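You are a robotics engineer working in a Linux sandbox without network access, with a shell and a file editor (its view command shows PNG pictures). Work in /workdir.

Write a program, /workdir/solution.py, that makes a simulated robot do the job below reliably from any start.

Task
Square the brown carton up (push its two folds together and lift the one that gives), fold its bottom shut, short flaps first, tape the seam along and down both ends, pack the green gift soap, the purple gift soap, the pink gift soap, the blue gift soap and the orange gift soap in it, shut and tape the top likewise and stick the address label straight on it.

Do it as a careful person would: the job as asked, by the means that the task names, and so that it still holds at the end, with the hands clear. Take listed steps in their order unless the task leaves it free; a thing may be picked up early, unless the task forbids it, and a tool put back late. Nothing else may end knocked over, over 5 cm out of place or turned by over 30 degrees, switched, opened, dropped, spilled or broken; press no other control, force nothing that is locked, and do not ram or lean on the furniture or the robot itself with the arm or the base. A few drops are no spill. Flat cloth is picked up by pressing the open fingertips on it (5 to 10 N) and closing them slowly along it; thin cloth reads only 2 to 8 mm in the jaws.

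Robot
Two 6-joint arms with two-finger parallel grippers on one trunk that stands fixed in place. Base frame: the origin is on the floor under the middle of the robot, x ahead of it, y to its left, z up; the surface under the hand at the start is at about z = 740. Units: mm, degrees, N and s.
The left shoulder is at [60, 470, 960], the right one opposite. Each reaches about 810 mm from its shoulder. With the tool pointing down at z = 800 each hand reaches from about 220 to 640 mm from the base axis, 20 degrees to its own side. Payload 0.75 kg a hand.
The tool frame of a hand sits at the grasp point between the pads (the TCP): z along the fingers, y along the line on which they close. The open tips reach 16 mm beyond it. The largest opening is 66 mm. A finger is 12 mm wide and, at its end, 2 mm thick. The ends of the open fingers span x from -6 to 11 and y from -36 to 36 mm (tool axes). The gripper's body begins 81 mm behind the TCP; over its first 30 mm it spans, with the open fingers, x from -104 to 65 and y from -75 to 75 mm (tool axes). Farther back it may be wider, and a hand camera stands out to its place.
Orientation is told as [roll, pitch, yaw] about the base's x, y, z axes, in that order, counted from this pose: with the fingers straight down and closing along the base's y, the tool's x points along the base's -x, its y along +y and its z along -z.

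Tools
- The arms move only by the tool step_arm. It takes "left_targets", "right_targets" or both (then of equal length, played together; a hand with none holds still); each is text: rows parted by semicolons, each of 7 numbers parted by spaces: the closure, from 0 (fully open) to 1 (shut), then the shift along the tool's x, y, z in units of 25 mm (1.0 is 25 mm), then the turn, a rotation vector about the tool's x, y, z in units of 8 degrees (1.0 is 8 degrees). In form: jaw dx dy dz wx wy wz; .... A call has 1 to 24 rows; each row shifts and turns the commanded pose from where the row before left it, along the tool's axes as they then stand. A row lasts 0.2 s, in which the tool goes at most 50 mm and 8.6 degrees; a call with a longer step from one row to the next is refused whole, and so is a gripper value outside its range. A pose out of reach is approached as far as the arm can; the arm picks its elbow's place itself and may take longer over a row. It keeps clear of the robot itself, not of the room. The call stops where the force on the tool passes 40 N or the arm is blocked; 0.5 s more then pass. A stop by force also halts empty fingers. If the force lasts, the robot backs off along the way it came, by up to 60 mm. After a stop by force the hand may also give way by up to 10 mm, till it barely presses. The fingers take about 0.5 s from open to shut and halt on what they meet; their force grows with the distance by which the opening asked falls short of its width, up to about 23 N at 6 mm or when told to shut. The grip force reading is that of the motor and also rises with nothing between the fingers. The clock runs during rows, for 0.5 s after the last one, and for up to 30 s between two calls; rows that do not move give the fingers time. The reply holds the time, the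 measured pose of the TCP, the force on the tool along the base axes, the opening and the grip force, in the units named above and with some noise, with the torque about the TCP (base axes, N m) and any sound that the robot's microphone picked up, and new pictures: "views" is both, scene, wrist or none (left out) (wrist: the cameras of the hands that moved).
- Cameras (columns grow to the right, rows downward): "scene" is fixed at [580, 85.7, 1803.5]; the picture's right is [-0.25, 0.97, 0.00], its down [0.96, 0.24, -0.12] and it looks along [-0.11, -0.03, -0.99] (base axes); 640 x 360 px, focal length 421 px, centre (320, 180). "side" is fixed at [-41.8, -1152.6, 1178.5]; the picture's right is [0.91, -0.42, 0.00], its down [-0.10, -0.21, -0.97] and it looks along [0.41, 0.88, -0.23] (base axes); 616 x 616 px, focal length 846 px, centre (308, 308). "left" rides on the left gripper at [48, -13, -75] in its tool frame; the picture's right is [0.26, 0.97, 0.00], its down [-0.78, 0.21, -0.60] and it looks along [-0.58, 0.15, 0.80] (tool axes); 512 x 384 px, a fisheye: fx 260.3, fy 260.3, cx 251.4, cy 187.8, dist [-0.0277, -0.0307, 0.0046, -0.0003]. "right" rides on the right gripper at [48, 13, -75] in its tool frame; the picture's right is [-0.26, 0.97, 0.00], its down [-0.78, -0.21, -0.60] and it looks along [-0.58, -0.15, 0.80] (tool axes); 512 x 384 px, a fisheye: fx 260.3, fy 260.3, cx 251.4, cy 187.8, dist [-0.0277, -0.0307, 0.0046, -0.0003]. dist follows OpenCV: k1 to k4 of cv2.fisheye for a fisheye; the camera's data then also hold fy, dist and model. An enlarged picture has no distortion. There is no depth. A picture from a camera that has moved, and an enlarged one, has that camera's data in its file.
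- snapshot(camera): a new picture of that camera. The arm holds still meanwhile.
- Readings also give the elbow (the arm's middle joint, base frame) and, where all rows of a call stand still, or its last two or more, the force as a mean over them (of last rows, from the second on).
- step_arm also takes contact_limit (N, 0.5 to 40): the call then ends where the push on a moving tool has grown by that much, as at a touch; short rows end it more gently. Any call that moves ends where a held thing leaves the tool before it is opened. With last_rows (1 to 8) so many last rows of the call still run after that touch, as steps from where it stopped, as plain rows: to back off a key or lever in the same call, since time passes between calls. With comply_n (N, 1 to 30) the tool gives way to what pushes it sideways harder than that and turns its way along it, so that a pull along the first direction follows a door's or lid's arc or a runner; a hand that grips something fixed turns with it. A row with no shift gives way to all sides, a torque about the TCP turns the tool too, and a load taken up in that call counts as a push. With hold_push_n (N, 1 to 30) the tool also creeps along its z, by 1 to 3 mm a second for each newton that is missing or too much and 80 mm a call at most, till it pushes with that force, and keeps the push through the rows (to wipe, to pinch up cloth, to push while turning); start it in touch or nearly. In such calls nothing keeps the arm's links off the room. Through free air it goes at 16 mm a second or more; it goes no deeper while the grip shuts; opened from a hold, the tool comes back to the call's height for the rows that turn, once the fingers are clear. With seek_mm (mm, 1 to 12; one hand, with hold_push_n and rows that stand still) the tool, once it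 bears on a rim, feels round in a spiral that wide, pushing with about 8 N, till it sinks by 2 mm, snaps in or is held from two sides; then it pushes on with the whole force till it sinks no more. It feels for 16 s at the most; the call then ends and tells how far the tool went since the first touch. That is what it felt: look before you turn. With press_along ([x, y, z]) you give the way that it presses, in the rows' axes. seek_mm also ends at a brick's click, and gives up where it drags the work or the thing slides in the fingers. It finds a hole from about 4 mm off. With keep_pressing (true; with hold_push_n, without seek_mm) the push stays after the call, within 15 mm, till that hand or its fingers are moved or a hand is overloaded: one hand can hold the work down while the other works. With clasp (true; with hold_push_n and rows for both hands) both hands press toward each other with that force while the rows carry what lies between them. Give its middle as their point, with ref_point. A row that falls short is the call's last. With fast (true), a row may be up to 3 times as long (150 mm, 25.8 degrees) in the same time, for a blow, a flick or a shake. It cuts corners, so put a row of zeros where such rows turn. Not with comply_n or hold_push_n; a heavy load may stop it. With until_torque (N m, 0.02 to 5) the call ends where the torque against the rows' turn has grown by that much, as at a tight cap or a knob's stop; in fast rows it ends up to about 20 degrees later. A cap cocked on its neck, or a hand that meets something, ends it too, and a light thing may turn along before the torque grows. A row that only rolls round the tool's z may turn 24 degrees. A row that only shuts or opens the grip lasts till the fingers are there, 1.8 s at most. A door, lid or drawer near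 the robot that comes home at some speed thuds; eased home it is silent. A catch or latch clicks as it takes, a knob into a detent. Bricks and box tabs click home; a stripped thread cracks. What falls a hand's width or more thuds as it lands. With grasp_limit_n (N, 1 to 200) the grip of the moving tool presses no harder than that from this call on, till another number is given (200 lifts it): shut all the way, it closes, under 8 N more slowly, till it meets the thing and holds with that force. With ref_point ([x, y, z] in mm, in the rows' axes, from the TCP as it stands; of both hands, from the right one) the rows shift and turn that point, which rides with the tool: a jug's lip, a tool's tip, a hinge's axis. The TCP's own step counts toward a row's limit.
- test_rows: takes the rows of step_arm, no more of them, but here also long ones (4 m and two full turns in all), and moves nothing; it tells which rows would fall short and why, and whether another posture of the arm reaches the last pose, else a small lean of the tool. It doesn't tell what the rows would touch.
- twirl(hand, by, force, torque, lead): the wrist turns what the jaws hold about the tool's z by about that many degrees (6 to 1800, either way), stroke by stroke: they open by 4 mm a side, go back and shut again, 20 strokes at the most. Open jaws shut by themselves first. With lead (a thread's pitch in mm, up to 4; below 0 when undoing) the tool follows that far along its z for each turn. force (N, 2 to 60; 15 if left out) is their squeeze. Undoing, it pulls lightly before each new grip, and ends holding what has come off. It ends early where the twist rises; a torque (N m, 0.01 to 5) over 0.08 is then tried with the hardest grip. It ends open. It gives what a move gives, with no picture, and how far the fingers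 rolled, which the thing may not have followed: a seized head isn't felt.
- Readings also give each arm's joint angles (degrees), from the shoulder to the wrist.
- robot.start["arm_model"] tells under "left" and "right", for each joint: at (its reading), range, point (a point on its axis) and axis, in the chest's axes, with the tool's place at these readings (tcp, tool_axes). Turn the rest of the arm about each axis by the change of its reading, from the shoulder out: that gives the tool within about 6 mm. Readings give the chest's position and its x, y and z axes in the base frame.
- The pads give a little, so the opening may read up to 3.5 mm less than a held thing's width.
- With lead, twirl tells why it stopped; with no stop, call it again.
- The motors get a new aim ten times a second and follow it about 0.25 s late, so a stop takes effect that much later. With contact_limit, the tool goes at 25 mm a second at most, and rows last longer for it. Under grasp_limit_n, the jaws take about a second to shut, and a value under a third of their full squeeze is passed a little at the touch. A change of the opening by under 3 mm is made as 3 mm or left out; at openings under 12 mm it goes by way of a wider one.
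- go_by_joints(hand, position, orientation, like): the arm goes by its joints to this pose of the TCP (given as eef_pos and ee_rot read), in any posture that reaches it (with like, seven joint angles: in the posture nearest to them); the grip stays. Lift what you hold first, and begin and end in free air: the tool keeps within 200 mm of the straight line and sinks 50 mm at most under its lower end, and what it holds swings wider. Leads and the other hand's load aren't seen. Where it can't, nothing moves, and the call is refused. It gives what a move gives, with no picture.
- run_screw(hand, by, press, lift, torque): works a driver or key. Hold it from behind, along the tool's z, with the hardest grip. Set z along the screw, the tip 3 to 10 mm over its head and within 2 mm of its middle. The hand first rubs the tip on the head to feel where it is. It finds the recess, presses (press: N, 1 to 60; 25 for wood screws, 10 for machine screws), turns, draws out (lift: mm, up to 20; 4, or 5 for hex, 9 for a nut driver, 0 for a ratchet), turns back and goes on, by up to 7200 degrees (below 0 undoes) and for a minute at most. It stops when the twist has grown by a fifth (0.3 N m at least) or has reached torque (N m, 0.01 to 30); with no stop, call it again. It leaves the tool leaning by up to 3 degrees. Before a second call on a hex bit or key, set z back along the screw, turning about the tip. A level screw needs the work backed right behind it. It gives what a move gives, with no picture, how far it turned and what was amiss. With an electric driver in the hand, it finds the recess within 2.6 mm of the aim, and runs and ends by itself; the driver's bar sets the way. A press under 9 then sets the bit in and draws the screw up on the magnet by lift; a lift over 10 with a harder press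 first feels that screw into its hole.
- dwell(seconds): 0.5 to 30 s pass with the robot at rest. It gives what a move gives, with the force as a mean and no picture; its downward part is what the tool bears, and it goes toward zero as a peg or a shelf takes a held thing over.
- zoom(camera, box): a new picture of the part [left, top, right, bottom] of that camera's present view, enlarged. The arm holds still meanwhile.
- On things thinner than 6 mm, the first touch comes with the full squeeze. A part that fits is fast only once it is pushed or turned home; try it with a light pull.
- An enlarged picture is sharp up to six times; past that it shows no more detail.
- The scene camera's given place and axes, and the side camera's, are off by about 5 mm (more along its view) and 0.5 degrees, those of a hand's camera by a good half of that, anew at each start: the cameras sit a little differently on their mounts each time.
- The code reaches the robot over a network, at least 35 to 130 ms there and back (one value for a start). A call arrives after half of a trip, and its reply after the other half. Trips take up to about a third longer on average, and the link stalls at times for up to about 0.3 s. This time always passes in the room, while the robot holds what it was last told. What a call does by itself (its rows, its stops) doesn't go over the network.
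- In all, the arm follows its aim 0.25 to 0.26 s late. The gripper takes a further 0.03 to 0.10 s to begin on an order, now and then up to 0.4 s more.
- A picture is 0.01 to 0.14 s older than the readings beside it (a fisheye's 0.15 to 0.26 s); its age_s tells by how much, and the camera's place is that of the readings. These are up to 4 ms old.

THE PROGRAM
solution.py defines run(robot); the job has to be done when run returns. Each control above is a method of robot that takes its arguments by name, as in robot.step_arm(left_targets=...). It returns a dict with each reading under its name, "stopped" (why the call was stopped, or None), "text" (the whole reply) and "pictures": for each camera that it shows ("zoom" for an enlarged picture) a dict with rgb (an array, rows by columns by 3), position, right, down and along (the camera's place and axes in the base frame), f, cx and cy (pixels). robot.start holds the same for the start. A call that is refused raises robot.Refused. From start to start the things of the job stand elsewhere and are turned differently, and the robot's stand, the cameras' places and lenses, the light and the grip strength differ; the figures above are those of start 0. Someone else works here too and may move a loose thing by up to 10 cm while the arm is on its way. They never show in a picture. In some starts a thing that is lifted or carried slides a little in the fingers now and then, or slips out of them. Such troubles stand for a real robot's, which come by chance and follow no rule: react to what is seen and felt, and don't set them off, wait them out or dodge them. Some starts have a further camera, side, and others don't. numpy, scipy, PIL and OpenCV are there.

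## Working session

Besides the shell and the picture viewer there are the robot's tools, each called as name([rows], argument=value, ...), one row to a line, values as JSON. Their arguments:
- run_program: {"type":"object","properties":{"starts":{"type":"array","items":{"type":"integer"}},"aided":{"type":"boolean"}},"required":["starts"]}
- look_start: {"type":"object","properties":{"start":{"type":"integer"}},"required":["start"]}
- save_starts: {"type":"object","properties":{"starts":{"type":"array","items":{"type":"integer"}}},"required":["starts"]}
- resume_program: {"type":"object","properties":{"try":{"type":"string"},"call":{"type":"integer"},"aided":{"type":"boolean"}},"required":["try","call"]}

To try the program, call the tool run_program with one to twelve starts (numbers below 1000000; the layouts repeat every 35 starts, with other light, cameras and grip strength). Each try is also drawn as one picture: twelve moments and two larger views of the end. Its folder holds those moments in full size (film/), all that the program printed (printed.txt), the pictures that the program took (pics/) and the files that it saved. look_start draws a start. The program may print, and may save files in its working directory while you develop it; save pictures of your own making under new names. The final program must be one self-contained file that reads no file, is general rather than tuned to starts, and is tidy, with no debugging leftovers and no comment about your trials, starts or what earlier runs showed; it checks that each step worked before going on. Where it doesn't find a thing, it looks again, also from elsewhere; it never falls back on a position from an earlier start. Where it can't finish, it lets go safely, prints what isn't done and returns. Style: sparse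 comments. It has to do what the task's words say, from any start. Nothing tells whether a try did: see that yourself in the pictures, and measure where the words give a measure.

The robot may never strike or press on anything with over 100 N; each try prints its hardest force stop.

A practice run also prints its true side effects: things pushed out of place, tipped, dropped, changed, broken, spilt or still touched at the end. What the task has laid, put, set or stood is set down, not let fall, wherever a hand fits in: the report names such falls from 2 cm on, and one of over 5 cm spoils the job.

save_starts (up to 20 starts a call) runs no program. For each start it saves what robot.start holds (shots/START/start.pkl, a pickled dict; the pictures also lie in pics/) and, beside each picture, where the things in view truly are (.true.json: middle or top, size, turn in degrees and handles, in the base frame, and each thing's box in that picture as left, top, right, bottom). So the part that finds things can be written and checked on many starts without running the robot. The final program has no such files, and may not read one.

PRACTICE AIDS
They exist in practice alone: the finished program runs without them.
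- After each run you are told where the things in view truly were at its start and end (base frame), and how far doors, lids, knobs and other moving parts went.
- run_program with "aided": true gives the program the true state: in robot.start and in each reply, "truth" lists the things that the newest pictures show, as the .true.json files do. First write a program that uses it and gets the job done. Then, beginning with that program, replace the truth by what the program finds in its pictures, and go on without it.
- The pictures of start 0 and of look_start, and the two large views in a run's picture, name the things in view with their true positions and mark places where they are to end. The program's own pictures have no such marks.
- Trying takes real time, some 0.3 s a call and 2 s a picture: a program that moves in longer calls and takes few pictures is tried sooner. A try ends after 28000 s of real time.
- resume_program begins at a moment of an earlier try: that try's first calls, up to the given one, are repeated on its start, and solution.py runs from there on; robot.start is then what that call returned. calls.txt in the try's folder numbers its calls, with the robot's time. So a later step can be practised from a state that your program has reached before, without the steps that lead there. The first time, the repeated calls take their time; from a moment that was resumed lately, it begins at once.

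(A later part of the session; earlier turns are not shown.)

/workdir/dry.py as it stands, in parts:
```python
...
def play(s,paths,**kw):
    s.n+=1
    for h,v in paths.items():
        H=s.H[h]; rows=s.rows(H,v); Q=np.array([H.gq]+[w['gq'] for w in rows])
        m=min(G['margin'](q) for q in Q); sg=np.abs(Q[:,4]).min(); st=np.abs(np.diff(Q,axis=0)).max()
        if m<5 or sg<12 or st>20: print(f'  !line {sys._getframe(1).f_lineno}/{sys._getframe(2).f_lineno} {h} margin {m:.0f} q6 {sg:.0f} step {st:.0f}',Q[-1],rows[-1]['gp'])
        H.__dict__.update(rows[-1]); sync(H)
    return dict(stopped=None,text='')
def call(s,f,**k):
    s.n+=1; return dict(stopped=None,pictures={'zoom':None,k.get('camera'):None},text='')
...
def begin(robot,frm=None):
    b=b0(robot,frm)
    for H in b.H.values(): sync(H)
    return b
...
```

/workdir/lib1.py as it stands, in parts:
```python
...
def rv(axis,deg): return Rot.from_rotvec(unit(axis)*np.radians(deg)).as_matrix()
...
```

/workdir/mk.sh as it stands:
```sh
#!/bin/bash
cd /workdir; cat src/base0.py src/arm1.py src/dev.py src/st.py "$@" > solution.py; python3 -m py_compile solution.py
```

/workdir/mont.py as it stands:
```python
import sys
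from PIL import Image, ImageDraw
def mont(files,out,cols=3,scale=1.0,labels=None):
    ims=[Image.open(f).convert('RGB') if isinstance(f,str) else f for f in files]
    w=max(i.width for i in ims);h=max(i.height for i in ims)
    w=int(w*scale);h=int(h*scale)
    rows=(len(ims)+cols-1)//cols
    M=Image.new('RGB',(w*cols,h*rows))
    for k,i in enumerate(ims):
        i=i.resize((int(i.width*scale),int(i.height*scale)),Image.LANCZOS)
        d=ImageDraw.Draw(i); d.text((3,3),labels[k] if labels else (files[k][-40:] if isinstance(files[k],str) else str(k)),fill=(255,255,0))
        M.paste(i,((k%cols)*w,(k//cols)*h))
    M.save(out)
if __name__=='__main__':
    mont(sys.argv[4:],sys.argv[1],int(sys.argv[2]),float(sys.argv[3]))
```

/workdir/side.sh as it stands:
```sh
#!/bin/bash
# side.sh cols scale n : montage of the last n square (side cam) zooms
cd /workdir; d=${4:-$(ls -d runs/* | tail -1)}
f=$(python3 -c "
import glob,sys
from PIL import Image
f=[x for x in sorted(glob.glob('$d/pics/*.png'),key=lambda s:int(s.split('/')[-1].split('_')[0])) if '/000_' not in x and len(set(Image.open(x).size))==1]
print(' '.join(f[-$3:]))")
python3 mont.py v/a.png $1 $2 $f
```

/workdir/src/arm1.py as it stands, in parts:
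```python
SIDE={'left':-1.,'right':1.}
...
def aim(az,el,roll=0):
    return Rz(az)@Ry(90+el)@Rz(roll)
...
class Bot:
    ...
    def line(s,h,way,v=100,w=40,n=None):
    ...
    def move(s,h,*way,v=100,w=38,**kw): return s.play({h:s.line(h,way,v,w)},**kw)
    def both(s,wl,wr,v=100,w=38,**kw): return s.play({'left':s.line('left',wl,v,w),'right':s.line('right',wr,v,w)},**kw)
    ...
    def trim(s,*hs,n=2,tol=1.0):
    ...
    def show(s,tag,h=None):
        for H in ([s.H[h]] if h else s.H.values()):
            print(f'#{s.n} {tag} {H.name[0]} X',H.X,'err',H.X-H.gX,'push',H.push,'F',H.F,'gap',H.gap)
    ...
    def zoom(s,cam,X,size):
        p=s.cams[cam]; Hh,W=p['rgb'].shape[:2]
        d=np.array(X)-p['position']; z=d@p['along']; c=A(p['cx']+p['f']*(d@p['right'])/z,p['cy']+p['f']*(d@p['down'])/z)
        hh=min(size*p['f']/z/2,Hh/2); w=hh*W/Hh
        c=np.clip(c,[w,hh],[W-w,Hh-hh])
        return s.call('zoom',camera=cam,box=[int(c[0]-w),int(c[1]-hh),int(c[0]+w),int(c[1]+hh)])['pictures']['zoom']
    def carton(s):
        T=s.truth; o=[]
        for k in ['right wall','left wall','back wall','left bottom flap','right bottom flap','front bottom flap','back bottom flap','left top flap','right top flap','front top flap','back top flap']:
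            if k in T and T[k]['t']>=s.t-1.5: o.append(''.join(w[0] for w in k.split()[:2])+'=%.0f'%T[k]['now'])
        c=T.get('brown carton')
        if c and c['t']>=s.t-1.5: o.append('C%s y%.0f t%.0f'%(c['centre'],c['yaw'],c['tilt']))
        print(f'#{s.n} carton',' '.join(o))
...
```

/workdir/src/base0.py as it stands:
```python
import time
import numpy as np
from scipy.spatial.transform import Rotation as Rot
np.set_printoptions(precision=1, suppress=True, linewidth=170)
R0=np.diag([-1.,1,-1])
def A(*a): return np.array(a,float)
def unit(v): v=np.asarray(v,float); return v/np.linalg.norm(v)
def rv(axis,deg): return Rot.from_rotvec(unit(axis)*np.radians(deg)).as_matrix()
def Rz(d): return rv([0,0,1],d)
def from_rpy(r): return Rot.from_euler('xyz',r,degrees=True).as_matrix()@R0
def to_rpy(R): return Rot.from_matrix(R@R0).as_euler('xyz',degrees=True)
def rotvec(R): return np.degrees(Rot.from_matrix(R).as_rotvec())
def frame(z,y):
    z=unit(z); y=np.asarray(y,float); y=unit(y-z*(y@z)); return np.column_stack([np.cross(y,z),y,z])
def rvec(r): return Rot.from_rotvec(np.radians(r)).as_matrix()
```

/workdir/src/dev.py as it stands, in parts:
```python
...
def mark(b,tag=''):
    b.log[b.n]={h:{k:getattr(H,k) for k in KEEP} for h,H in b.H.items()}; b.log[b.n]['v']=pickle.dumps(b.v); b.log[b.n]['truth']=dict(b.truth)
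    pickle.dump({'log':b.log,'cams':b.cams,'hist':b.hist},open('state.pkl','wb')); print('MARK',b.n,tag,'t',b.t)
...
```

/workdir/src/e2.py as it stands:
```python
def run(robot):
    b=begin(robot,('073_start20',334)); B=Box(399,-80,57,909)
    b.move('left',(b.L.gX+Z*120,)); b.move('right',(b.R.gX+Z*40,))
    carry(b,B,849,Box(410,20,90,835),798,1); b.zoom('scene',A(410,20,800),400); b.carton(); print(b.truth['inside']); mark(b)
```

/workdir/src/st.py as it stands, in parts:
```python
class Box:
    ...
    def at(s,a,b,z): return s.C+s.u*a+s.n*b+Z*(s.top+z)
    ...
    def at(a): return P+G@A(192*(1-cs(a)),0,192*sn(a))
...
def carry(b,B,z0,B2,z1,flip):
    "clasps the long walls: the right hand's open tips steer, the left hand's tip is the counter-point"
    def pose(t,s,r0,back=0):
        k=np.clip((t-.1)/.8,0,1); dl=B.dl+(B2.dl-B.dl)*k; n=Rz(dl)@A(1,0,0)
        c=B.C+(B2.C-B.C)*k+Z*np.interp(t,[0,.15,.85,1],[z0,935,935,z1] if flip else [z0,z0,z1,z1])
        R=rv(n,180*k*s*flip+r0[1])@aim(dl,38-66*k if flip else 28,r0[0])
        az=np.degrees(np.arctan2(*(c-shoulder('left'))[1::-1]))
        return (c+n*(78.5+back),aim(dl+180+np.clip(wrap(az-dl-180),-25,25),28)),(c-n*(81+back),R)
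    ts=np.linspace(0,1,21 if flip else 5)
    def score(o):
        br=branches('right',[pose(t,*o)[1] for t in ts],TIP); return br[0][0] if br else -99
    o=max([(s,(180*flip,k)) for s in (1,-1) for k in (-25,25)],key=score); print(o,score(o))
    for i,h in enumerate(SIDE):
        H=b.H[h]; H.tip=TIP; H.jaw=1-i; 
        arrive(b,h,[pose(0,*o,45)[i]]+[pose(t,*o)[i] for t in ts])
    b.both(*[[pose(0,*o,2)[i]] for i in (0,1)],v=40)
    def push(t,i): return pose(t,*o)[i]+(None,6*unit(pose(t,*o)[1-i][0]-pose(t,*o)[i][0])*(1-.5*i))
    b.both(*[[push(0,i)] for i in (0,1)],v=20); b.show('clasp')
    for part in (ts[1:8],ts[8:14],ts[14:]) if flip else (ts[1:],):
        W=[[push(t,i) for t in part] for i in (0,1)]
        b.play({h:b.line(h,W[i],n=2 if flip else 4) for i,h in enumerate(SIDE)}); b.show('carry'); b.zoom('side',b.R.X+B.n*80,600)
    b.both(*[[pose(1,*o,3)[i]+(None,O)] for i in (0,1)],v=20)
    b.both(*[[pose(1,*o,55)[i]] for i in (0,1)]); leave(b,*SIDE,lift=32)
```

View /workdir/v/a.png

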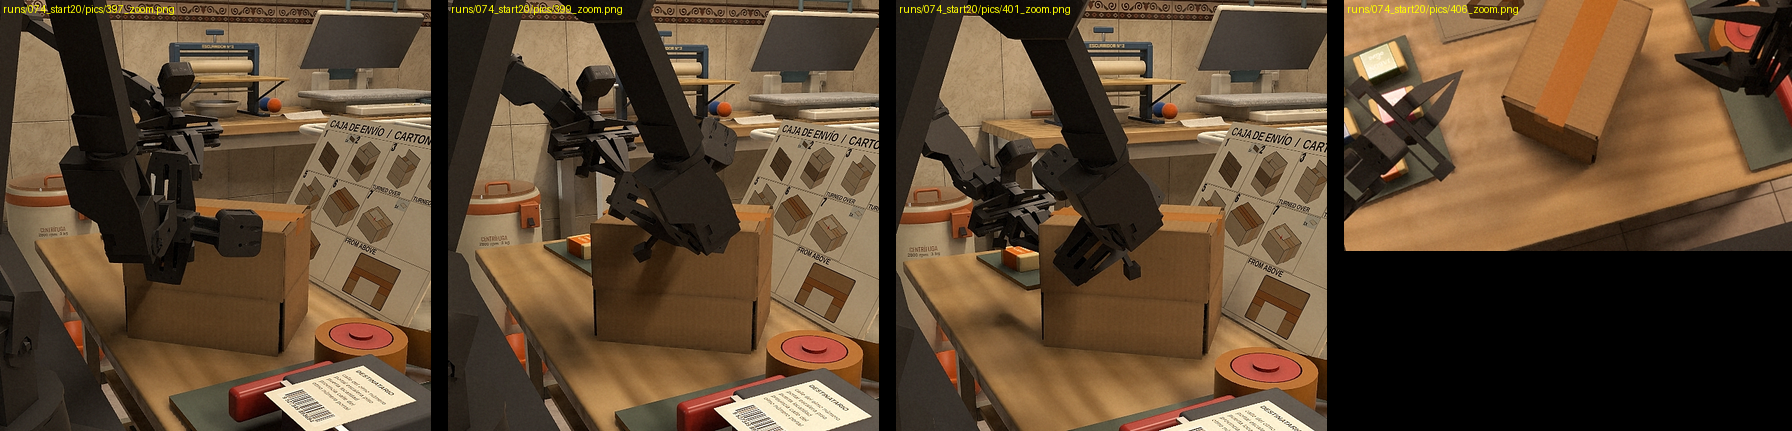

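```bash
cd /workdir && python3 - <<'E'
s=open('src/st.py').read()
s=s.replace('''b.show('clasp')
''','''b.show('clasp'); mark(b)
    for t in (0,.02,.05,.1,.15,.2,.25,.3):
        b.play({h:b.line(h,[push(t,i)],n=3) for i,h in enumerate(SIDE)}); b.show(t); b.zoom('side',B.at(0,0,-50),400); b.carton()
    return
''')
open('src/st.py','w').write(s)
E
./mk.sh src/e2.py && python3 dry.py; rm -f v/a.png
```

```text
(-1, (180, -25)) 30.095181918760574
  !line 284/350 right margin 29 q6 2 step 8 [ 52.8   8.6 149.5  20.6 -35.1 140.3] [ 320.  -194.   857.9]
{'name': 'brown carton inside', 'top': [399.0, -80.0, 901.0], 'size': [208.0, 138.0], 'yaw': 147.0, 't': 442.6}
dry ok
```

resume_program(try="073_start20", call=334, aided=true)

```text
start 20: the program ran to its end; ended at 477 s after 25 calls; force stops 0; side effects: parcel back is still touched; parcel back bottom is still touched; picture: runs/075_start20/film.png
truly, at the start (base frame, mm): brown carton middle [478.0, 74.0, 742.0], turned -85.0 degrees; green gift soap middle [615.0, 306.0, 764.0], turned 100.0 degrees; brown carton inside top [438.0, 70.0, 818.0], turned -85.0 degrees; purple gift soap middle [602.0, 415.0, 764.0], turned 93.0 degrees; pink gift soap middle [531.0, 296.0, 764.0], turned 95.0 degrees; blue gift soap middle [517.0, 405.0, 764.0], turned 102.0 degrees; orange gift soap middle [440.0, 340.0, 764.0], turned 99.0 degrees; address label middle [372.0, -438.0, 824.0], turned -89.0 degrees; brown carton back bottom flap middle [408.0, -83.0, 751.0], turned to 0.0 degrees (shut 90.0, open 0.0); brown carton right bottom flap middle [415.0, -118.0, 744.0], turned to -0.0 degrees (shut 90.0, open 0.0); brown carton front bottom flap middle [394.0, 66.0, 742.0], turned to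 0.0 degrees (shut 90.0, open 0.0); brown carton back wall middle [491.0, -76.0, 751.0], turned to 178.0 degrees (shut 90.0, open 0.0); brown carton left bottom flap middle [395.0, 101.0, 748.0], turned to 0.0 degrees (shut 90.0, open 0.0); brown carton right wall middle [495.0, -111.0, 744.0], turned to 2.0 degrees (shut 90.0, open 0.0); soap board middle [524.0, 351.0, 744.0], turned 97.0 degrees; brown carton left wall middle [474.0, 109.0, 748.0], turned to 2.0 degrees (shut 90.0, open 0.0)
truly, at the end (base frame, mm): brown carton middle [466.0, -10.0, 861.0], turned 139.0 degrees; green gift soap middle [615.0, 306.0, 764.0], turned 100.0 degrees; brown carton inside top [416.0, -68.0, 901.0], turned 139.0 degrees; purple gift soap middle [602.0, 415.0, 764.0], turned 93.0 degrees; pink gift soap middle [531.0, 296.0, 764.0], turned 95.0 degrees; blue gift soap middle [517.0, 405.0, 764.0], turned 102.0 degrees; orange gift soap middle [440.0, 340.0, 764.0], turned 99.0 degrees; address label middle [372.0, -439.0, 824.0], turned -89.0 degrees; brown carton back bottom flap middle [386.0, -94.0, 907.0], turned to 90.3 degrees (shut 90.0, open 0.0); brown carton front bottom flap middle [441.0, -39.0, 907.0], turned to 90.3 degrees (shut 90.0, open 0.0); brown carton back wall middle [361.0, -123.0, 861.0], turned to 92.4 degrees (shut 90.0, open 0.0); brown carton right bottom flap middle [357.0, -19.0, 903.0], turned to 90.0 degrees (shut 90.0, open 0.0); brown carton left bottom flap middle [470.0, -114.0, 900.0], turned to 94.1 degrees (shut 90.0, open 0.0); brown carton right wall middle [329.0, 7.0, 861.0], turned to 87.6 degrees (shut 90.0, open 0.0); brown carton back top flap middle [360.0, -124.0, 778.0], turned to -2.6 degrees (shut 90.0, open 0.0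); brown carton left wall middle [498.0, -140.0, 861.0], turned to 87.6 degrees (shut 90.0, open 0.0)
truly, parts that move: brown carton back bottom flap turns from 90 (shut) to 0 (open) degrees: 0 at the start, 0 to 90.3 on the way, 90.3 at the end; brown carton right bottom flap turns from 90 (shut) to 0 (open) degrees: -0 at the start, -0 to 90 on the way, 90 at the end; brown carton front bottom flap turns from 90 (shut) to 0 (open) degrees: 0 at the start, 0 to 90.3 on the way, 90.3 at the end; brown carton back wall turns from 90 (shut) to 0 (open) degrees: 178 at the start, 92.4 to 178 on the way, 92.4 at the end; brown carton left bottom flap turns from 90 (shut) to 0 (open) degrees: 0 at the start, 0 to 94.3 on the way, 94.1 at the end; brown carton right wall turns from 90 (shut) to 0 (open) degrees: 2 at the start, 2 to 87.6 on the way, 87.6 at the end; brown carton left wall turns from 90 (shut) to 0 (open) degrees: 2 at the start, 2 to 87.6 on the way, 87.6 at the end; brown carton right top flap turns from 90 (shut) to 0 (open) degrees: -0 at the start, -0 to -0 on the way, -0 at the end
 ] err [-0.  -0.4 -1. ] push [1.6 2.5 0. ] F [-4.7 -8.3  5. ] gap 65.7
#344 carton lw=88 bw=92 lb=94 rb=90 fb=90 bb=90 ft=0 bt=1 C[443.0, -10.0, 861.0] y149 t90
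#345 0.02 l X [438.1 -18.6 867. ] err [-3.6 -4.4  6.5] push [-3.3 -5.   0. ] F [ 9.1 -0.4 -8. ] gap 0.0
#345 0.02 r X [ 355.1 -148.5  859.6] err [ 0.2 -0.6 -0.9] push [1.6 2.5 0. ] F [ -2.   -3.  -10.4] gap 65.7
#346 carton lw=88 bw=92 lb=94 rb=90 fb=90 bb=90 ft=0 bt=1 C[443.0, -10.0, 861.0] y149 t90
#347 0.05 l X [437.4 -18.4 883.8] err [-4.4 -4.2  6.2] push [-3.3 -5.   0. ] F [ 2.3  3.2 -6.6] gap 0.0
#347 0.05 r X [ 355.3 -149.3  876.2] err [ 0.4 -1.4 -1.5] push [1.6 2.5 0. ] F [-3.5 -4.1 -9.7] gap 65.7
#348 carton lw=88 bw=92 lb=94 rb=90 fb=90 bb=90 ft=0 bt=1 C[443.0, -11.0, 861.0] y149 t90
#349 0.1 l X [414.1 -33.8 914. ] err [-27.6 -19.6   7.7] push [-3.3 -5.   0. ] F [ 1.5 -2.1 -6.8] gap 0.0
#349 0.1 r X [ 356.3 -146.4  907.3] err [1.4 1.5 1. ] push [1.6 2.5 0. ] F [-0.1  0.6 -7.9] gap 65.7
#350 carton rw=88 lw=88 bw=92 lb=94 rb=90 fb=90 bb=90 ft=0 bt=1 C[450.0, -22.0, 861.0] y140 t90
#351 0.15 l X [414.9 -25.2 941.9] err [-25.1 -18.8   6.9] push [-3.1 -5.1  0. ] F [ 14.8 -10.   -4.4] gap 0.0
#351 0.15 r X [ 358.4 -141.8  937.2] err [0.4 1.5 2.2] push [1.5 2.6 0. ] F [ 5.5  7.7 -4.3] gap 65.7
#352 carton rw=88 lw=88 bw=92 lb=94 rb=90 fb=90 bb=90 bt=1 C[450.0, -21.0, 861.0] y140 t90
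#353 0.2 l X [415.9 -16.5 942.3] err [-22.4 -17.7   7.3] push [-2.9 -5.3  0. ] F [ 14.4 -10.2  -3.4] gap 0.0
#353 0.2 r X [ 361.1 -136.3  937. ] err [-0.2  2.1  2. ] push [1.4 2.6 0. ] F [0.5 1.1 6.5] gap 65.5
#354 carton rw=88 lw=88 bw=92 lb=94 rb=90 fb=90 bb=90 bt=1 C[452.0, -20.0, 861.0] y140 t90
#355 0.25 l X [413.7  -9.5 942.5] err [-22.8 -18.3   7.5] push [-2.7 -5.4  0. ] F [ 12.9 -10.9  -3.6] gap 0.0
#355 0.25 r X [ 362.4 -128.3  939.3] err [-2.1  5.2  4.3] push [1.4 2.7 0. ] F [-0.4  0.7  7.7] gap 65.2
#356 carton rw=88 lw=88 bw=92 lb=94 rb=90 fb=90 bb=90 bt=-1 C[459.0, -15.0, 861.0] y139 t90
#357 0.3 l X [411.9  -2.1 942.7] err [-22.7 -18.4   7.7] push [-2.5 -5.4  0. ] F [13.2 -9.7 -4.8] gap 0.0
#357 0.3 r X [ 364.1 -121.4  941.2] err [-3.8  7.2  6.2] push [1.3 2.7 0. ] F [-3.2 -2.2  8.6] gap 65.0
#358 carton rw=88 lw=88 bw=92 lb=94 rb=90 fb=90 bb=90 bt=-3 C[466.0, -10.0, 861.0] y139 t90
#359 carton rw=88 lw=88 bw=92 lb=94 rb=90 fb=90 bb=90 bt=-3 C[466.0, -10.0, 861.0] y139 t90
{'name': 'brown carton inside', 'top': [416.0, -68.0, 901.0], 'size': [208.0, 138.0], 'yaw': 139.0, 't': 476.3}
MARK 359  t 476.3
```

```bash
cd /workdir && ./side.sh 4 0.6 8
```

```text
(no output)
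```

View /workdir/v/a.png

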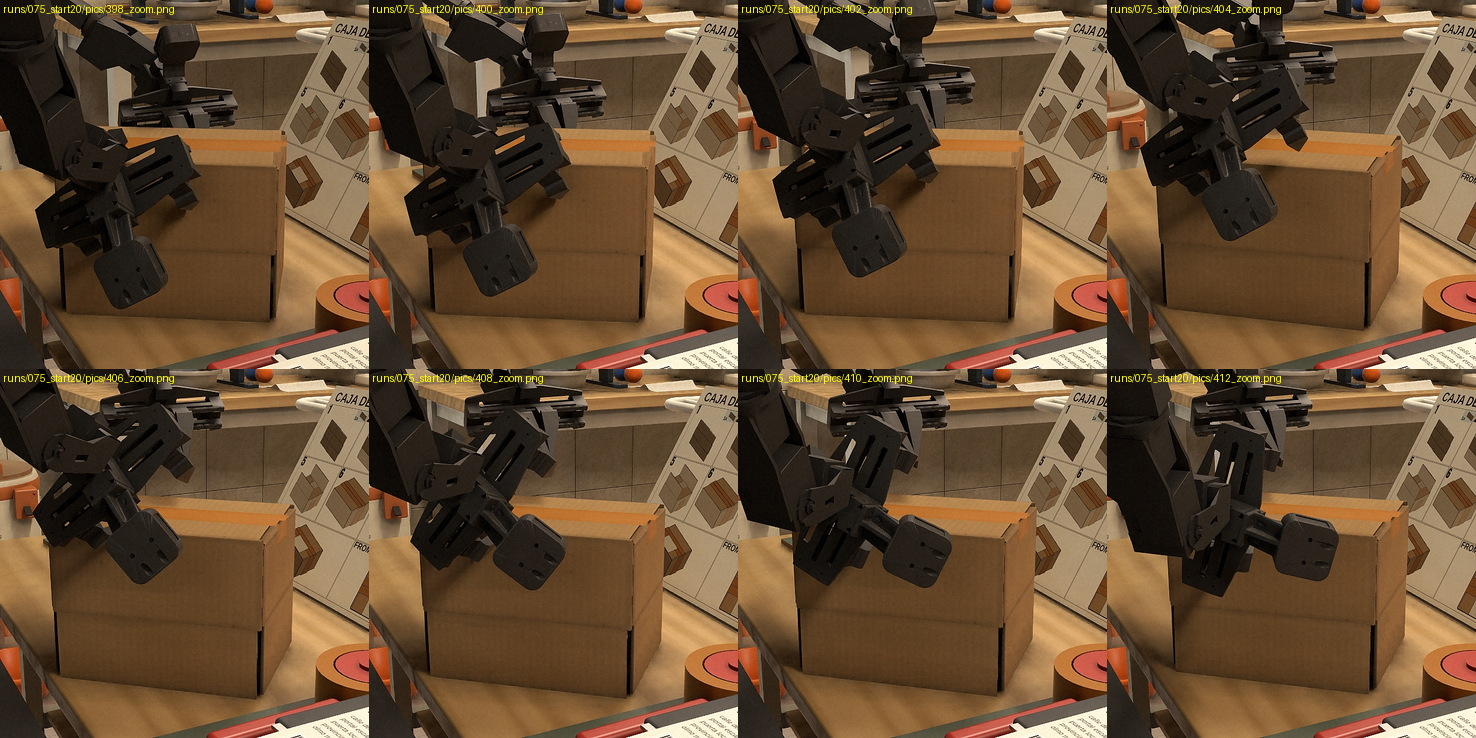

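```bash
cd /workdir && head -c 600 runs/075_start20/printed.txt; cat > src/e2.py <<'E'
def run(robot):
    b=begin(robot,('075_start20',342)); B=Box(399,-80,57,909); L,R=b.L,b.R
    XL,XR=L.gX,R.gX
    for f in (6,10,15):
        b.both([(XL,None,None,-B.n*f)],[(XR,None,None,B.n*f)],v=20); b.show(f)
        b.both([(XL+Z*25,)],[(XR+Z*25,)],v=120); b.zoom('side',B.at(0,0,-50),400); b.carton(); print(b.t)
        b.call('dwell',seconds=3); b.zoom('side',B.at(0,0,-50),400); b.carton(); b.show(f)
        b.both([(XL,)],[(XR,)],v=50)
E
./mk.sh src/e2.py && python3 dry.py; rm -f v/a.png
```

```text
(-1, (180, -25)) 30.095181918760574
#342 clasp l X [438.5 -18.1 854.1] err [-3.2 -4.   5.1] push [-3.3 -5.   0. ] F [-7.5 11.2  3.9] gap 0.0
#342 clasp r X [ 354.9 -148.3  848. ] err [-0.  -0.4 -1. ] push [1.6 2.5 0. ] F [-4.5 -8.2  5. ] gap 65.7
MARK 342  t 465.6
#343 0 l X [438.9 -18.4 854.2] err [-2.8 -4.3  5.2] push [-3.3 -5.   0. ] F [-9.  12.5  4. ] gap 0.0
#343 0 r X [ 354.9 -148.3  848. ] err [-0.  -0.4 -1. ] push [1.6 2.5 0. ] F [-4.7 -8.3  5. ] gap 65.7
#344 carton lw=88 bw=92 lb=94 rb=90 fb=90 bb=90 ft=0 bt=1 C[443.0, -10.0, 861.0] y149 t90
#345 0.02 l X [438.1 -18.6 867. ] err [-3.0.0
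0.0
0.0
dry ok
```

resume_program(try="075_start20", call=342, aided=true)

```text
start 20: the program ran to its end; ended at 487 s after 18 calls; force stops 0; side effects: parcel is still touched; parcel back is still touched; picture: runs/076_start20/film.png
truly, at the start (base frame, mm): brown carton middle [478.0, 74.0, 742.0], turned -85.0 degrees; green gift soap middle [615.0, 306.0, 764.0], turned 100.0 degrees; brown carton inside top [438.0, 70.0, 818.0], turned -85.0 degrees; purple gift soap middle [602.0, 415.0, 764.0], turned 93.0 degrees; pink gift soap middle [531.0, 296.0, 764.0], turned 95.0 degrees; blue gift soap middle [517.0, 405.0, 764.0], turned 102.0 degrees; orange gift soap middle [440.0, 340.0, 764.0], turned 99.0 degrees; address label middle [372.0, -438.0, 824.0], turned -89.0 degrees; brown carton back bottom flap middle [408.0, -83.0, 751.0], turned to 0.0 degrees (shut 90.0, open 0.0); brown carton right bottom flap middle [415.0, -118.0, 744.0], turned to -0.0 degrees (shut 90.0, open 0.0); brown carton front bottom flap middle [394.0, 66.0, 742.0], turned to 0.0 degrees (shut 90.0, open 0.0); brown carton back wall middle [491.0, -76.0, 751.0], turned to 178.0 degrees (shut 90.0, open 0.0); brown carton left bottom flap middle [395.0, 101.0, 748.0], turned to 0.0 degrees (shut 90.0, open 0.0); brown carton right wall middle [495.0, -111.0, 744.0], turned to 2.0 degrees (shut 90.0, open 0.0); soap board middle [524.0, 351.0, 744.0], turned 97.0 degrees; brown carton left wall middle [474.0, 109.0, 748.0], turned to 2.0 degrees (shut 90.0, open 0.0)
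truly, at the end (base frame, mm): brown carton middle [444.0, -10.0, 861.0], turned 150.0 degrees; green gift soap middle [615.0, 306.0, 764.0], turned 100.0 degrees; brown carton inside top [406.0, -77.0, 901.0], turned 150.0 degrees; purple gift soap middle [602.0, 415.0, 764.0], turned 93.0 degrees; pink gift soap middle [531.0, 296.0, 764.0], turned 95.0 degrees; blue gift soap middle [517.0, 405.0, 764.0], turned 102.0 degrees; orange gift soap middle [440.0, 340.0, 764.0], turned 99.0 degrees; address label middle [372.0, -439.0, 824.0], turned -89.0 degrees; brown carton back wall middle [362.0, -140.0, 861.0], turned to 92.4 degrees (shut 90.0, open 0.0); brown carton front bottom flap middle [425.0, -43.0, 907.0], turned to 90.2 degrees (shut 90.0, open 0.0); brown carton back bottom flap middle [381.0, -107.0, 907.0], turned to 90.2 degrees (shut 90.0, open 0.0); brown carton back top flap middle [363.0, -140.0, 778.0], turned to 0.9 degrees (shut 90.0, open 0.0); brown carton front top flap middle [444.0, -10.0, 778.0], turned to 0.2 degrees (shut 90.0, open 0.0); brown carton left bottom flap middle [468.0, -111.0, 900.0], turned to 94.2 degrees (shut 90.0, open 0.0); brown carton right bottom flap middle [339.0, -40.0, 903.0], turned to 89.9 degrees (shut 90.0, open 0.0); brown carton left wall middle [500.0, -131.0, 861.0], turned to 87.6 degrees (shut 90.0, open 0.0)
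truly, parts that move: brown carton back bottom flap turns from 90 (shut) to 0 (open) degrees: 0 at the start, 0 to 90.3 on the way, 90.2 at the end; brown carton right bottom flap turns from 90 (shut) to 0 (open) degrees: -0 at the start, -0 to 90 on the way, 89.9 at the end; brown carton front bottom flap turns from 90 (shut) to 0 (open) degrees: 0 at the start, 0 to 90.3 on the way, 90.2 at the end; brown carton back wall turns from 90 (shut) to 0 (open) degrees: 178 at the start, 92.4 to 178 on the way, 92.4 at the end; brown carton left bottom flap turns from 90 (shut) to 0 (open) degrees: 0 at the start, 0 to 94.3 on the way, 94.2 at the end; brown carton right wall turns from 90 (shut) to 0 (open) degrees: 2 at the start, 2 to 87.6 on the way, 87.6 at the end; brown carton left wall turns from 90 (shut) to 0 (open) degrees: 2 at the start, 2 to 87.6 on the way, 87.6 at the end; brown carton right top flap turns from 90 (shut) to 0 (open) degrees: -0 at the start, -0 to -0 on the way, -0 at the end
#343 6 l X [439.6 -17.9 854.4] err [-2.1 -3.8  5.4] push [-3.3 -5.   0. ] F [-8.2 13.2  4.3] gap 0.0
#343 6 r X [ 355.  -147.1  847.4] err [ 0.1  0.8 -1.6] push [3.3 5.  0. ] F [-6.3 -7.9  5.5] gap 65.7
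#345 carton lw=88 bw=92 lb=94 rb=90 fb=90 bb=90 ft=0 bt=1 C[443.0, -10.0, 861.0] y149 t90
467.6
#347 carton lw=88 bw=92 lb=94 rb=90 fb=90 bb=90 ft=0 bt=1 C[443.0, -10.0, 861.0] y149 t90
#347 6 l X [438.8 -18.7 884. ] err [-3.  -4.5 10. ] push [-3.3 -5.   0. ] F [10.2 -1.9 -7.2] gap 0.0
#347 6 r X [ 354.4 -148.   874.5] err [-0.5 -0.1  0.5] push [3.3 5.  0. ] F [-0.8 -3.2 -7.3] gap 65.7
#349 10 l X [438.8 -17.3 855.9] err [-2.9 -3.2  6.9] push [-5.4 -8.4  0. ] F [5.3 7.  2.1] gap 0.0
#349 10 r X [ 355.3 -147.1  850.3] err [0.4 0.8 1.3] push [5.4 8.4 0. ] F [-5.7 -8.8  4.2] gap 65.7
#351 carton rw=88 lw=88 bw=92 lb=94 rb=90 fb=90 bb=90 ft=0 bt=1 C[443.0, -11.0, 861.0] y150 t90
474.6
#353 carton rw=88 bw=92 lb=94 rb=90 fb=90 bb=90 ft=0 bt=1 C[443.0, -11.0, 861.0] y150 t90
#353 10 l X [437.  -18.  880.6] err [-4.8 -3.9  6.6] push [-5.4 -8.4  0. ] F [ 4.4  7.4 -7.6] gap 0.0
#353 10 r X [ 355.  -148.3  875.3] err [ 0.1 -0.4  1.3] push [5.4 8.4 0. ] F [ -5.1  -7.2 -10.3] gap 65.7
#355 15 l X [438.4 -18.5 855. ] err [-3.4 -4.3  6. ] push [ -8.2 -12.6   0. ] F [ 8.7 12.8  2.1] gap 0.0
#355 15 r X [ 357.8 -148.8  850. ] err [ 2.9 -0.9  1. ] push [ 8.2 12.6  0. ] F [ -8.1 -12.5   4.4] gap 65.7
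#357 carton rw=88 lw=88 bw=92 lb=94 rb=90 fb=90 bb=90 ft=0 bt=1 C[443.0, -11.0, 861.0] y150 t90
481.8
#359 carton rw=88 bw=92 lb=94 rb=90 fb=90 bb=90 ft=0 bt=1 C[443.0, -11.0, 861.0] y150 t90
#359 15 l X [437.8 -19.4 883.8] err [-4.  -5.3  9.8] push [ -8.2 -12.6   0. ] F [11.3  8.7 -7.6] gap 0.0
#359 15 r X [ 357.6 -149.8  871.9] err [ 2.7 -1.9 -2.1] push [ 8.2 12.6  0. ] F [ -8.3 -13.6 -11.1] gap 65.7
```

```bash
cd /workdir && cat > src/e2.py <<'E'
def run(robot):
    b=begin(robot,('075_start20',342)); B=Box(399,-80,57,909); L,R=b.L,b.R
    XL,XR=L.gX,R.gX
    def see(t): b.zoom('side',B.at(0,0,-50),400); c=b.truth['brown carton']; print(t,c['centre'],c['yaw'],c['tilt'],L.X-L.gX,R.X-R.gX,L.F,R.F)
    b.both([(XL,None,None,-B.n*8)],[(XR,None,None,B.n*8)],v=20); see('0')
    b.both([(XL+B.u*25,)],[(XR+B.u*25,)],v=40); see('u+25')
    b.both([(XL,)],[(XR,)],v=40); see('u0')
    b.both([(XL+B.n*10,None,None,O)],[(XR-B.n*10,None,None,O)],v=40)
    b.both([(XL+Z*12+B.n*10,aim(B.dl+195,8))],[(XR+Z*12-B.n*10,rv(B.n,-70)@aim(B.dl,0,180))]); b.trim('left','right'); see('sq'); print(L.q,R.q)
    b.both([(XL+Z*12,None,None,-B.n*8)],[(XR+Z*12,None,None,B.n*8)],v=20); see('clasp'); mark(b)
    b.both([(XL+Z*32,)],[(XR+Z*32,)],v=40); see('up')
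E
./mk.sh src/e2.py && python3 dry.py | tail -3; rm -f v/a.png
```

```text
clasp [443.0, -10.0, 861.0] 149.0 90 [0. 0. 0.] [0. 0. 0.] [ 0.5 -0.6  0.7] [1.5 1.  0.5]
up [443.0, -10.0, 861.0] 149.0 90 [0. 0. 0.] [0. 0. 0.] [ 0.5 -0.6  0.7] [1.5 1.  0.5]
dry ok
```

resume_program(try="075_start20", call=342, aided=true)

```text
start 20: the program ran to its end; ended at 478 s after 15 calls; force stops 0; side effects: parcel is still touched; parcel back is still touched; picture: runs/077_start20/film.png
truly, at the start (base frame, mm): brown carton middle [478.0, 74.0, 742.0], turned -85.0 degrees; green gift soap middle [615.0, 306.0, 764.0], turned 100.0 degrees; brown carton inside top [438.0, 70.0, 818.0], turned -85.0 degrees; purple gift soap middle [602.0, 415.0, 764.0], turned 93.0 degrees; pink gift soap middle [531.0, 296.0, 764.0], turned 95.0 degrees; blue gift soap middle [517.0, 405.0, 764.0], turned 102.0 degrees; orange gift soap middle [440.0, 340.0, 764.0], turned 99.0 degrees; address label middle [372.0, -438.0, 824.0], turned -89.0 degrees; brown carton back bottom flap middle [408.0, -83.0, 751.0], turned to 0.0 degrees (shut 90.0, open 0.0); brown carton right bottom flap middle [415.0, -118.0, 744.0], turned to -0.0 degrees (shut 90.0, open 0.0); brown carton front bottom flap middle [394.0, 66.0, 742.0], turned to 0.0 degrees (shut 90.0, open 0.0); brown carton back wall middle [491.0, -76.0, 751.0], turned to 178.0 degrees (shut 90.0, open 0.0); brown carton left bottom flap middle [395.0, 101.0, 748.0], turned to 0.0 degrees (shut 90.0, open 0.0); brown carton right wall middle [495.0, -111.0, 744.0], turned to 2.0 degrees (shut 90.0, open 0.0); soap board middle [524.0, 351.0, 744.0], turned 97.0 degrees; brown carton left wall middle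 [474.0, 109.0, 748.0], turned to 2.0 degrees (shut 90.0, open 0.0)
truly, at the end (base frame, mm): brown carton middle [442.0, -15.0, 883.0], turned 149.0 degrees; green gift soap middle [615.0, 306.0, 764.0], turned 100.0 degrees; brown carton inside top [401.0, -81.0, 923.0], turned 149.0 degrees; purple gift soap middle [602.0, 415.0, 764.0], turned 93.0 degrees; pink gift soap middle [531.0, 296.0, 764.0], turned 95.0 degrees; blue gift soap middle [517.0, 405.0, 764.0], turned 102.0 degrees; orange gift soap middle [440.0, 340.0, 764.0], turned 99.0 degrees; address label middle [372.0, -439.0, 824.0], turned -89.0 degrees; brown carton back wall middle [357.0, -143.0, 883.0], turned to 92.4 degrees (shut 90.0, open 0.0); brown carton front bottom flap middle [421.0, -48.0, 929.0], turned to 90.3 degrees (shut 90.0, open 0.0); brown carton back bottom flap middle [376.0, -111.0, 929.0], turned to 90.3 degrees (shut 90.0, open 0.0); brown carton back top flap middle [357.0, -143.0, 799.0], turned to 0.7 degrees (shut 90.0, open 0.0); brown carton front top flap middle [442.0, -16.0, 800.0], turned to 0.2 degrees (shut 90.0, open 0.0); brown carton left bottom flap middle [463.0, -116.0, 923.0], turned to 94.2 degrees (shut 90.0, open 0.0); brown carton right bottom flap middle [335.0, -42.0, 925.0], turned to 90.0 degrees (shut 90.0, open 0.0); brown carton right wall middle [304.0, -21.0, 882.0], turned to 87.6 degrees (shut 90.0, open 0.0)
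truly, parts that move: brown carton back bottom flap turns from 90 (shut) to 0 (open) degrees: 0 at the start, 0 to 90.3 on the way, 90.3 at the end; brown carton right bottom flap turns from 90 (shut) to 0 (open) degrees: -0 at the start, -0 to 90 on the way, 90 at the end; brown carton front bottom flap turns from 90 (shut) to 0 (open) degrees: 0 at the start, 0 to 90.3 on the way, 90.3 at the end; brown carton back wall turns from 90 (shut) to 0 (open) degrees: 178 at the start, 92.4 to 178 on the way, 92.4 at the end; brown carton left bottom flap turns from 90 (shut) to 0 (open) degrees: 0 at the start, 0 to 94.2 on the way, 94.2 at the end; brown carton right wall turns from 90 (shut) to 0 (open) degrees: 2 at the start, 2 to 87.6 on the way, 87.6 at the end; brown carton left wall turns from 90 (shut) to 0 (open) degrees: 2 at the start, 2 to 87.6 on the way, 87.6 at the end; brown carton back top flap turns from 90 (shut) to 0 (open) degrees: 1 at the start, 0.7 to 1 on the way, 0.7 at the end
0 [443.0, -10.0, 861.0] 149.0 90 [-2.4 -4.5  5.8] [ 0.7 -0.2 -1.6] [-9.  14.7  4.1] [-8.5 -9.8  2.5]
u+25 [444.0, -8.0, 861.0] 150.0 90 [-2.6 -3.8  7.2] [ 4.1 -1.   0.2] [16.9 -1.4 -7.6] [-0.5 -2.6 -2.8]
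u0 [443.0, -10.0, 861.0] 150.0 90 [-4.2 -3.7  6.9] [ 1.6 -0.8 -1.4] [-8.6 14.1  4.3] [ -8.9 -10.6   0.2]
sq [443.0, -12.0, 861.0] 150.0 90 [ 0.2 -0.6  1.3] [-0.3 -0.1  0.5] [ 4.5 -3.3  2.1] [-3.3 -1.2  5. ]
[ 31.1  57.8  68.3 -88.7 -74.5  54.9] [ 37.5  37.8 144.9 -19.7 -92.8 109.5]
clasp [440.0, -16.0, 862.0] 149.0 90 [-11.5  -8.2   1.5] [-1.8  1.5 -0.8] [ 5.6  1.6 -3.7] [ -6.6  -6.9 -11.6]
MARK 355  t 476.6
up [442.0, -15.0, 883.0] 149.0 90 [-9.7 -8.1  2.6] [-1.6  3.3  0.4] [19.1 -6.2 -9.7] [ -0.4  -1.2 -14.1]
```

```bash
cd /workdir && ./side.sh 3 0.6 6
```

```text
(no output)
```

View /workdir/v/a.png

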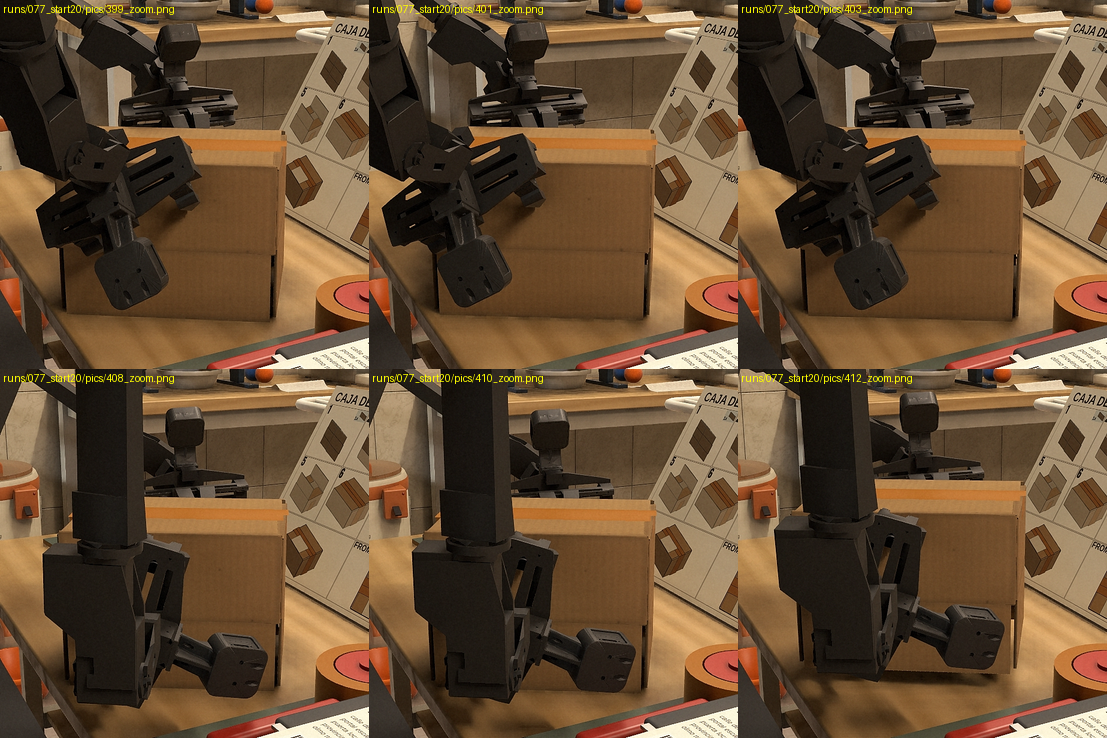

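```bash
cd /workdir
cat > src/e2.py <<'E'
def run(robot):
    b=begin(robot,('077_start20',355)); B=Box(399,-80,57,909); L,R=b.L,b.R
    XL,XR=L.gX,R.gX
    for yaw,p in [(12,18),(12,28),(25,4),(36,4),(22,14)]:
        b.move('left',(XL+B.n*8,None,None,O),v=40); b.move('left',(XL+B.n*8,aim(B.dl+180+yaw,p)))
        b.move('left',(XL-B.n*6,None,None,-B.n*6),v=30)
        b.both([(L.gX+Z*14,)],[(XR+Z*14,)],v=40)
        b.zoom('side',B.at(0,0,-50),400); c=b.truth['brown carton']; print(yaw,p,c['centre'],c['yaw'],c['tilt'],b.truth['back wall']['centre'],L.X-L.gX)
        b.both([(L.gX-Z*14,)],[(XR,)],v=40)
E
./mk.sh src/e2.py && python3 dry.py | tail -3; rm -f v/a.png
```

```text
36 4 [440.0, -16.0, 862.0] 149.0 90 [357.0, -145.0, 862.0] [0. 0. 0.]
22 14 [440.0, -16.0, 862.0] 149.0 90 [357.0, -145.0, 862.0] [0. 0. 0.]
dry ok
```

resume_program(try="077_start20", call=355, aided=true)

```text
start 20: the program ran to its end; ended at 505 s after 30 calls; force stops 0; side effects: parcel is still touched; parcel back is still touched; picture: runs/078_start20/film.png
truly, at the start (base frame, mm): brown carton middle [478.0, 74.0, 742.0], turned -85.0 degrees; green gift soap middle [615.0, 306.0, 764.0], turned 100.0 degrees; brown carton inside top [438.0, 70.0, 818.0], turned -85.0 degrees; purple gift soap middle [602.0, 415.0, 764.0], turned 93.0 degrees; pink gift soap middle [531.0, 296.0, 764.0], turned 95.0 degrees; blue gift soap middle [517.0, 405.0, 764.0], turned 102.0 degrees; orange gift soap middle [440.0, 340.0, 764.0], turned 99.0 degrees; address label middle [372.0, -438.0, 824.0], turned -89.0 degrees; brown carton back bottom flap middle [408.0, -83.0, 751.0], turned to 0.0 degrees (shut 90.0, open 0.0); brown carton right bottom flap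 middle [415.0, -118.0, 744.0], turned to -0.0 degrees (shut 90.0, open 0.0); brown carton front bottom flap middle [394.0, 66.0, 742.0], turned to 0.0 degrees (shut 90.0, open 0.0); brown carton back wall middle [491.0, -76.0, 751.0], turned to 178.0 degrees (shut 90.0, open 0.0); brown carton left bottom flap middle [395.0, 101.0, 748.0], turned to 0.0 degrees (shut 90.0, open 0.0); brown carton right wall middle [495.0, -111.0, 744.0], turned to 2.0 degrees (shut 90.0, open 0.0); soap board middle [524.0, 351.0, 744.0], turned 97.0 degrees; brown carton left wall middle [474.0, 109.0, 748.0], turned to 2.0 degrees (shut 90.0, open 0.0)
truly, at the end (base frame, mm): brown carton middle [456.0, -26.0, 861.0], turned 142.0 degrees; green gift soap middle [615.0, 306.0, 764.0], turned 100.0 degrees; brown carton inside top [409.0, -87.0, 901.0], turned 142.0 degrees; purple gift soap middle [602.0, 415.0, 764.0], turned 93.0 degrees; pink gift soap middle [531.0, 296.0, 764.0], turned 95.0 degrees; blue gift soap middle [517.0, 405.0, 764.0], turned 102.0 degrees; orange gift soap middle [440.0, 340.0, 764.0], turned 99.0 degrees; address label middle [372.0, -439.0, 824.0], turned -89.0 degrees; brown carton back wall middle [357.0, -144.0, 861.0], turned to 92.4 degrees (shut 90.0, open 0.0); brown carton front bottom flap middle [432.0, -56.0, 907.0], turned to 90.2 degrees (shut 90.0, open 0.0); brown carton back bottom flap middle [380.0, -114.0, 907.0], turned to 90.2 degrees (shut 90.0, open 0.0); brown carton back top flap middle [357.0, -144.0, 778.0], turned to 0.8 degrees (shut 90.0, open 0.0); brown carton front top flap middle [455.0, -26.0, 778.0], turned to 0.3 degrees (shut 90.0, open 0.0); brown carton right bottom flap middle [347.0, -41.0, 903.0],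 turned to 89.9 degrees (shut 90.0, open 0.0); brown carton left bottom flap middle [465.0, -129.0, 900.0], turned to 94.1 degrees (shut 90.0, open 0.0); brown carton right wall middle [318.0, -17.0, 861.0], turned to 87.6 degrees (shut 90.0, open 0.0)
truly, parts that move: brown carton back bottom flap turns from 90 (shut) to 0 (open) degrees: 0 at the start, 0 to 90.3 on the way, 90.2 at the end; brown carton right bottom flap turns from 90 (shut) to 0 (open) degrees: -0 at the start, -0 to 90 on the way, 89.9 at the end; brown carton front bottom flap turns from 90 (shut) to 0 (open) degrees: 0 at the start, 0 to 90.3 on the way, 90.2 at the end; brown carton back wall turns from 90 (shut) to 0 (open) degrees: 178 at the start, 92.4 to 178 on the way, 92.4 at the end; brown carton left bottom flap turns from 90 (shut) to 0 (open) degrees: 0 at the start, 0 to 94.2 on the way, 94.1 at the end; brown carton right wall turns from 90 (shut) to 0 (open) degrees: 2 at the start, 2 to 87.6 on the way, 87.6 at the end; brown carton left wall turns from 90 (shut) to 0 (open) degrees: 2 at the start, 2 to 87.6 on the way, 87.6 at the end; brown carton back top flap turns from 90 (shut) to 0 (open) degrees: 1 at the start, 0.6 to 1 on the way, 0.8 at the end
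12 18 [442.0, -15.0, 876.0] 149.0 90 [357.0, -143.0, 875.0] [-3.2 -2.8  4.8]
12 28 [462.0, -34.0, 867.0] 138.0 87 [356.0, -145.0, 874.0] [-1.1 -4.1  9.2]
25 4 [457.0, -28.0, 875.0] 141.0 89 [357.0, -144.0, 877.0] [-8.8 -5.1 -0.5]
36 4 [456.0, -25.0, 873.0] 143.0 89 [358.0, -144.0, 875.0] [-10.8  -3.5  -1.1]
22 14 [456.0, -27.0, 873.0] 142.0 90 [357.0, -145.0, 873.0] [-6.5 -5.4  1.8]
```

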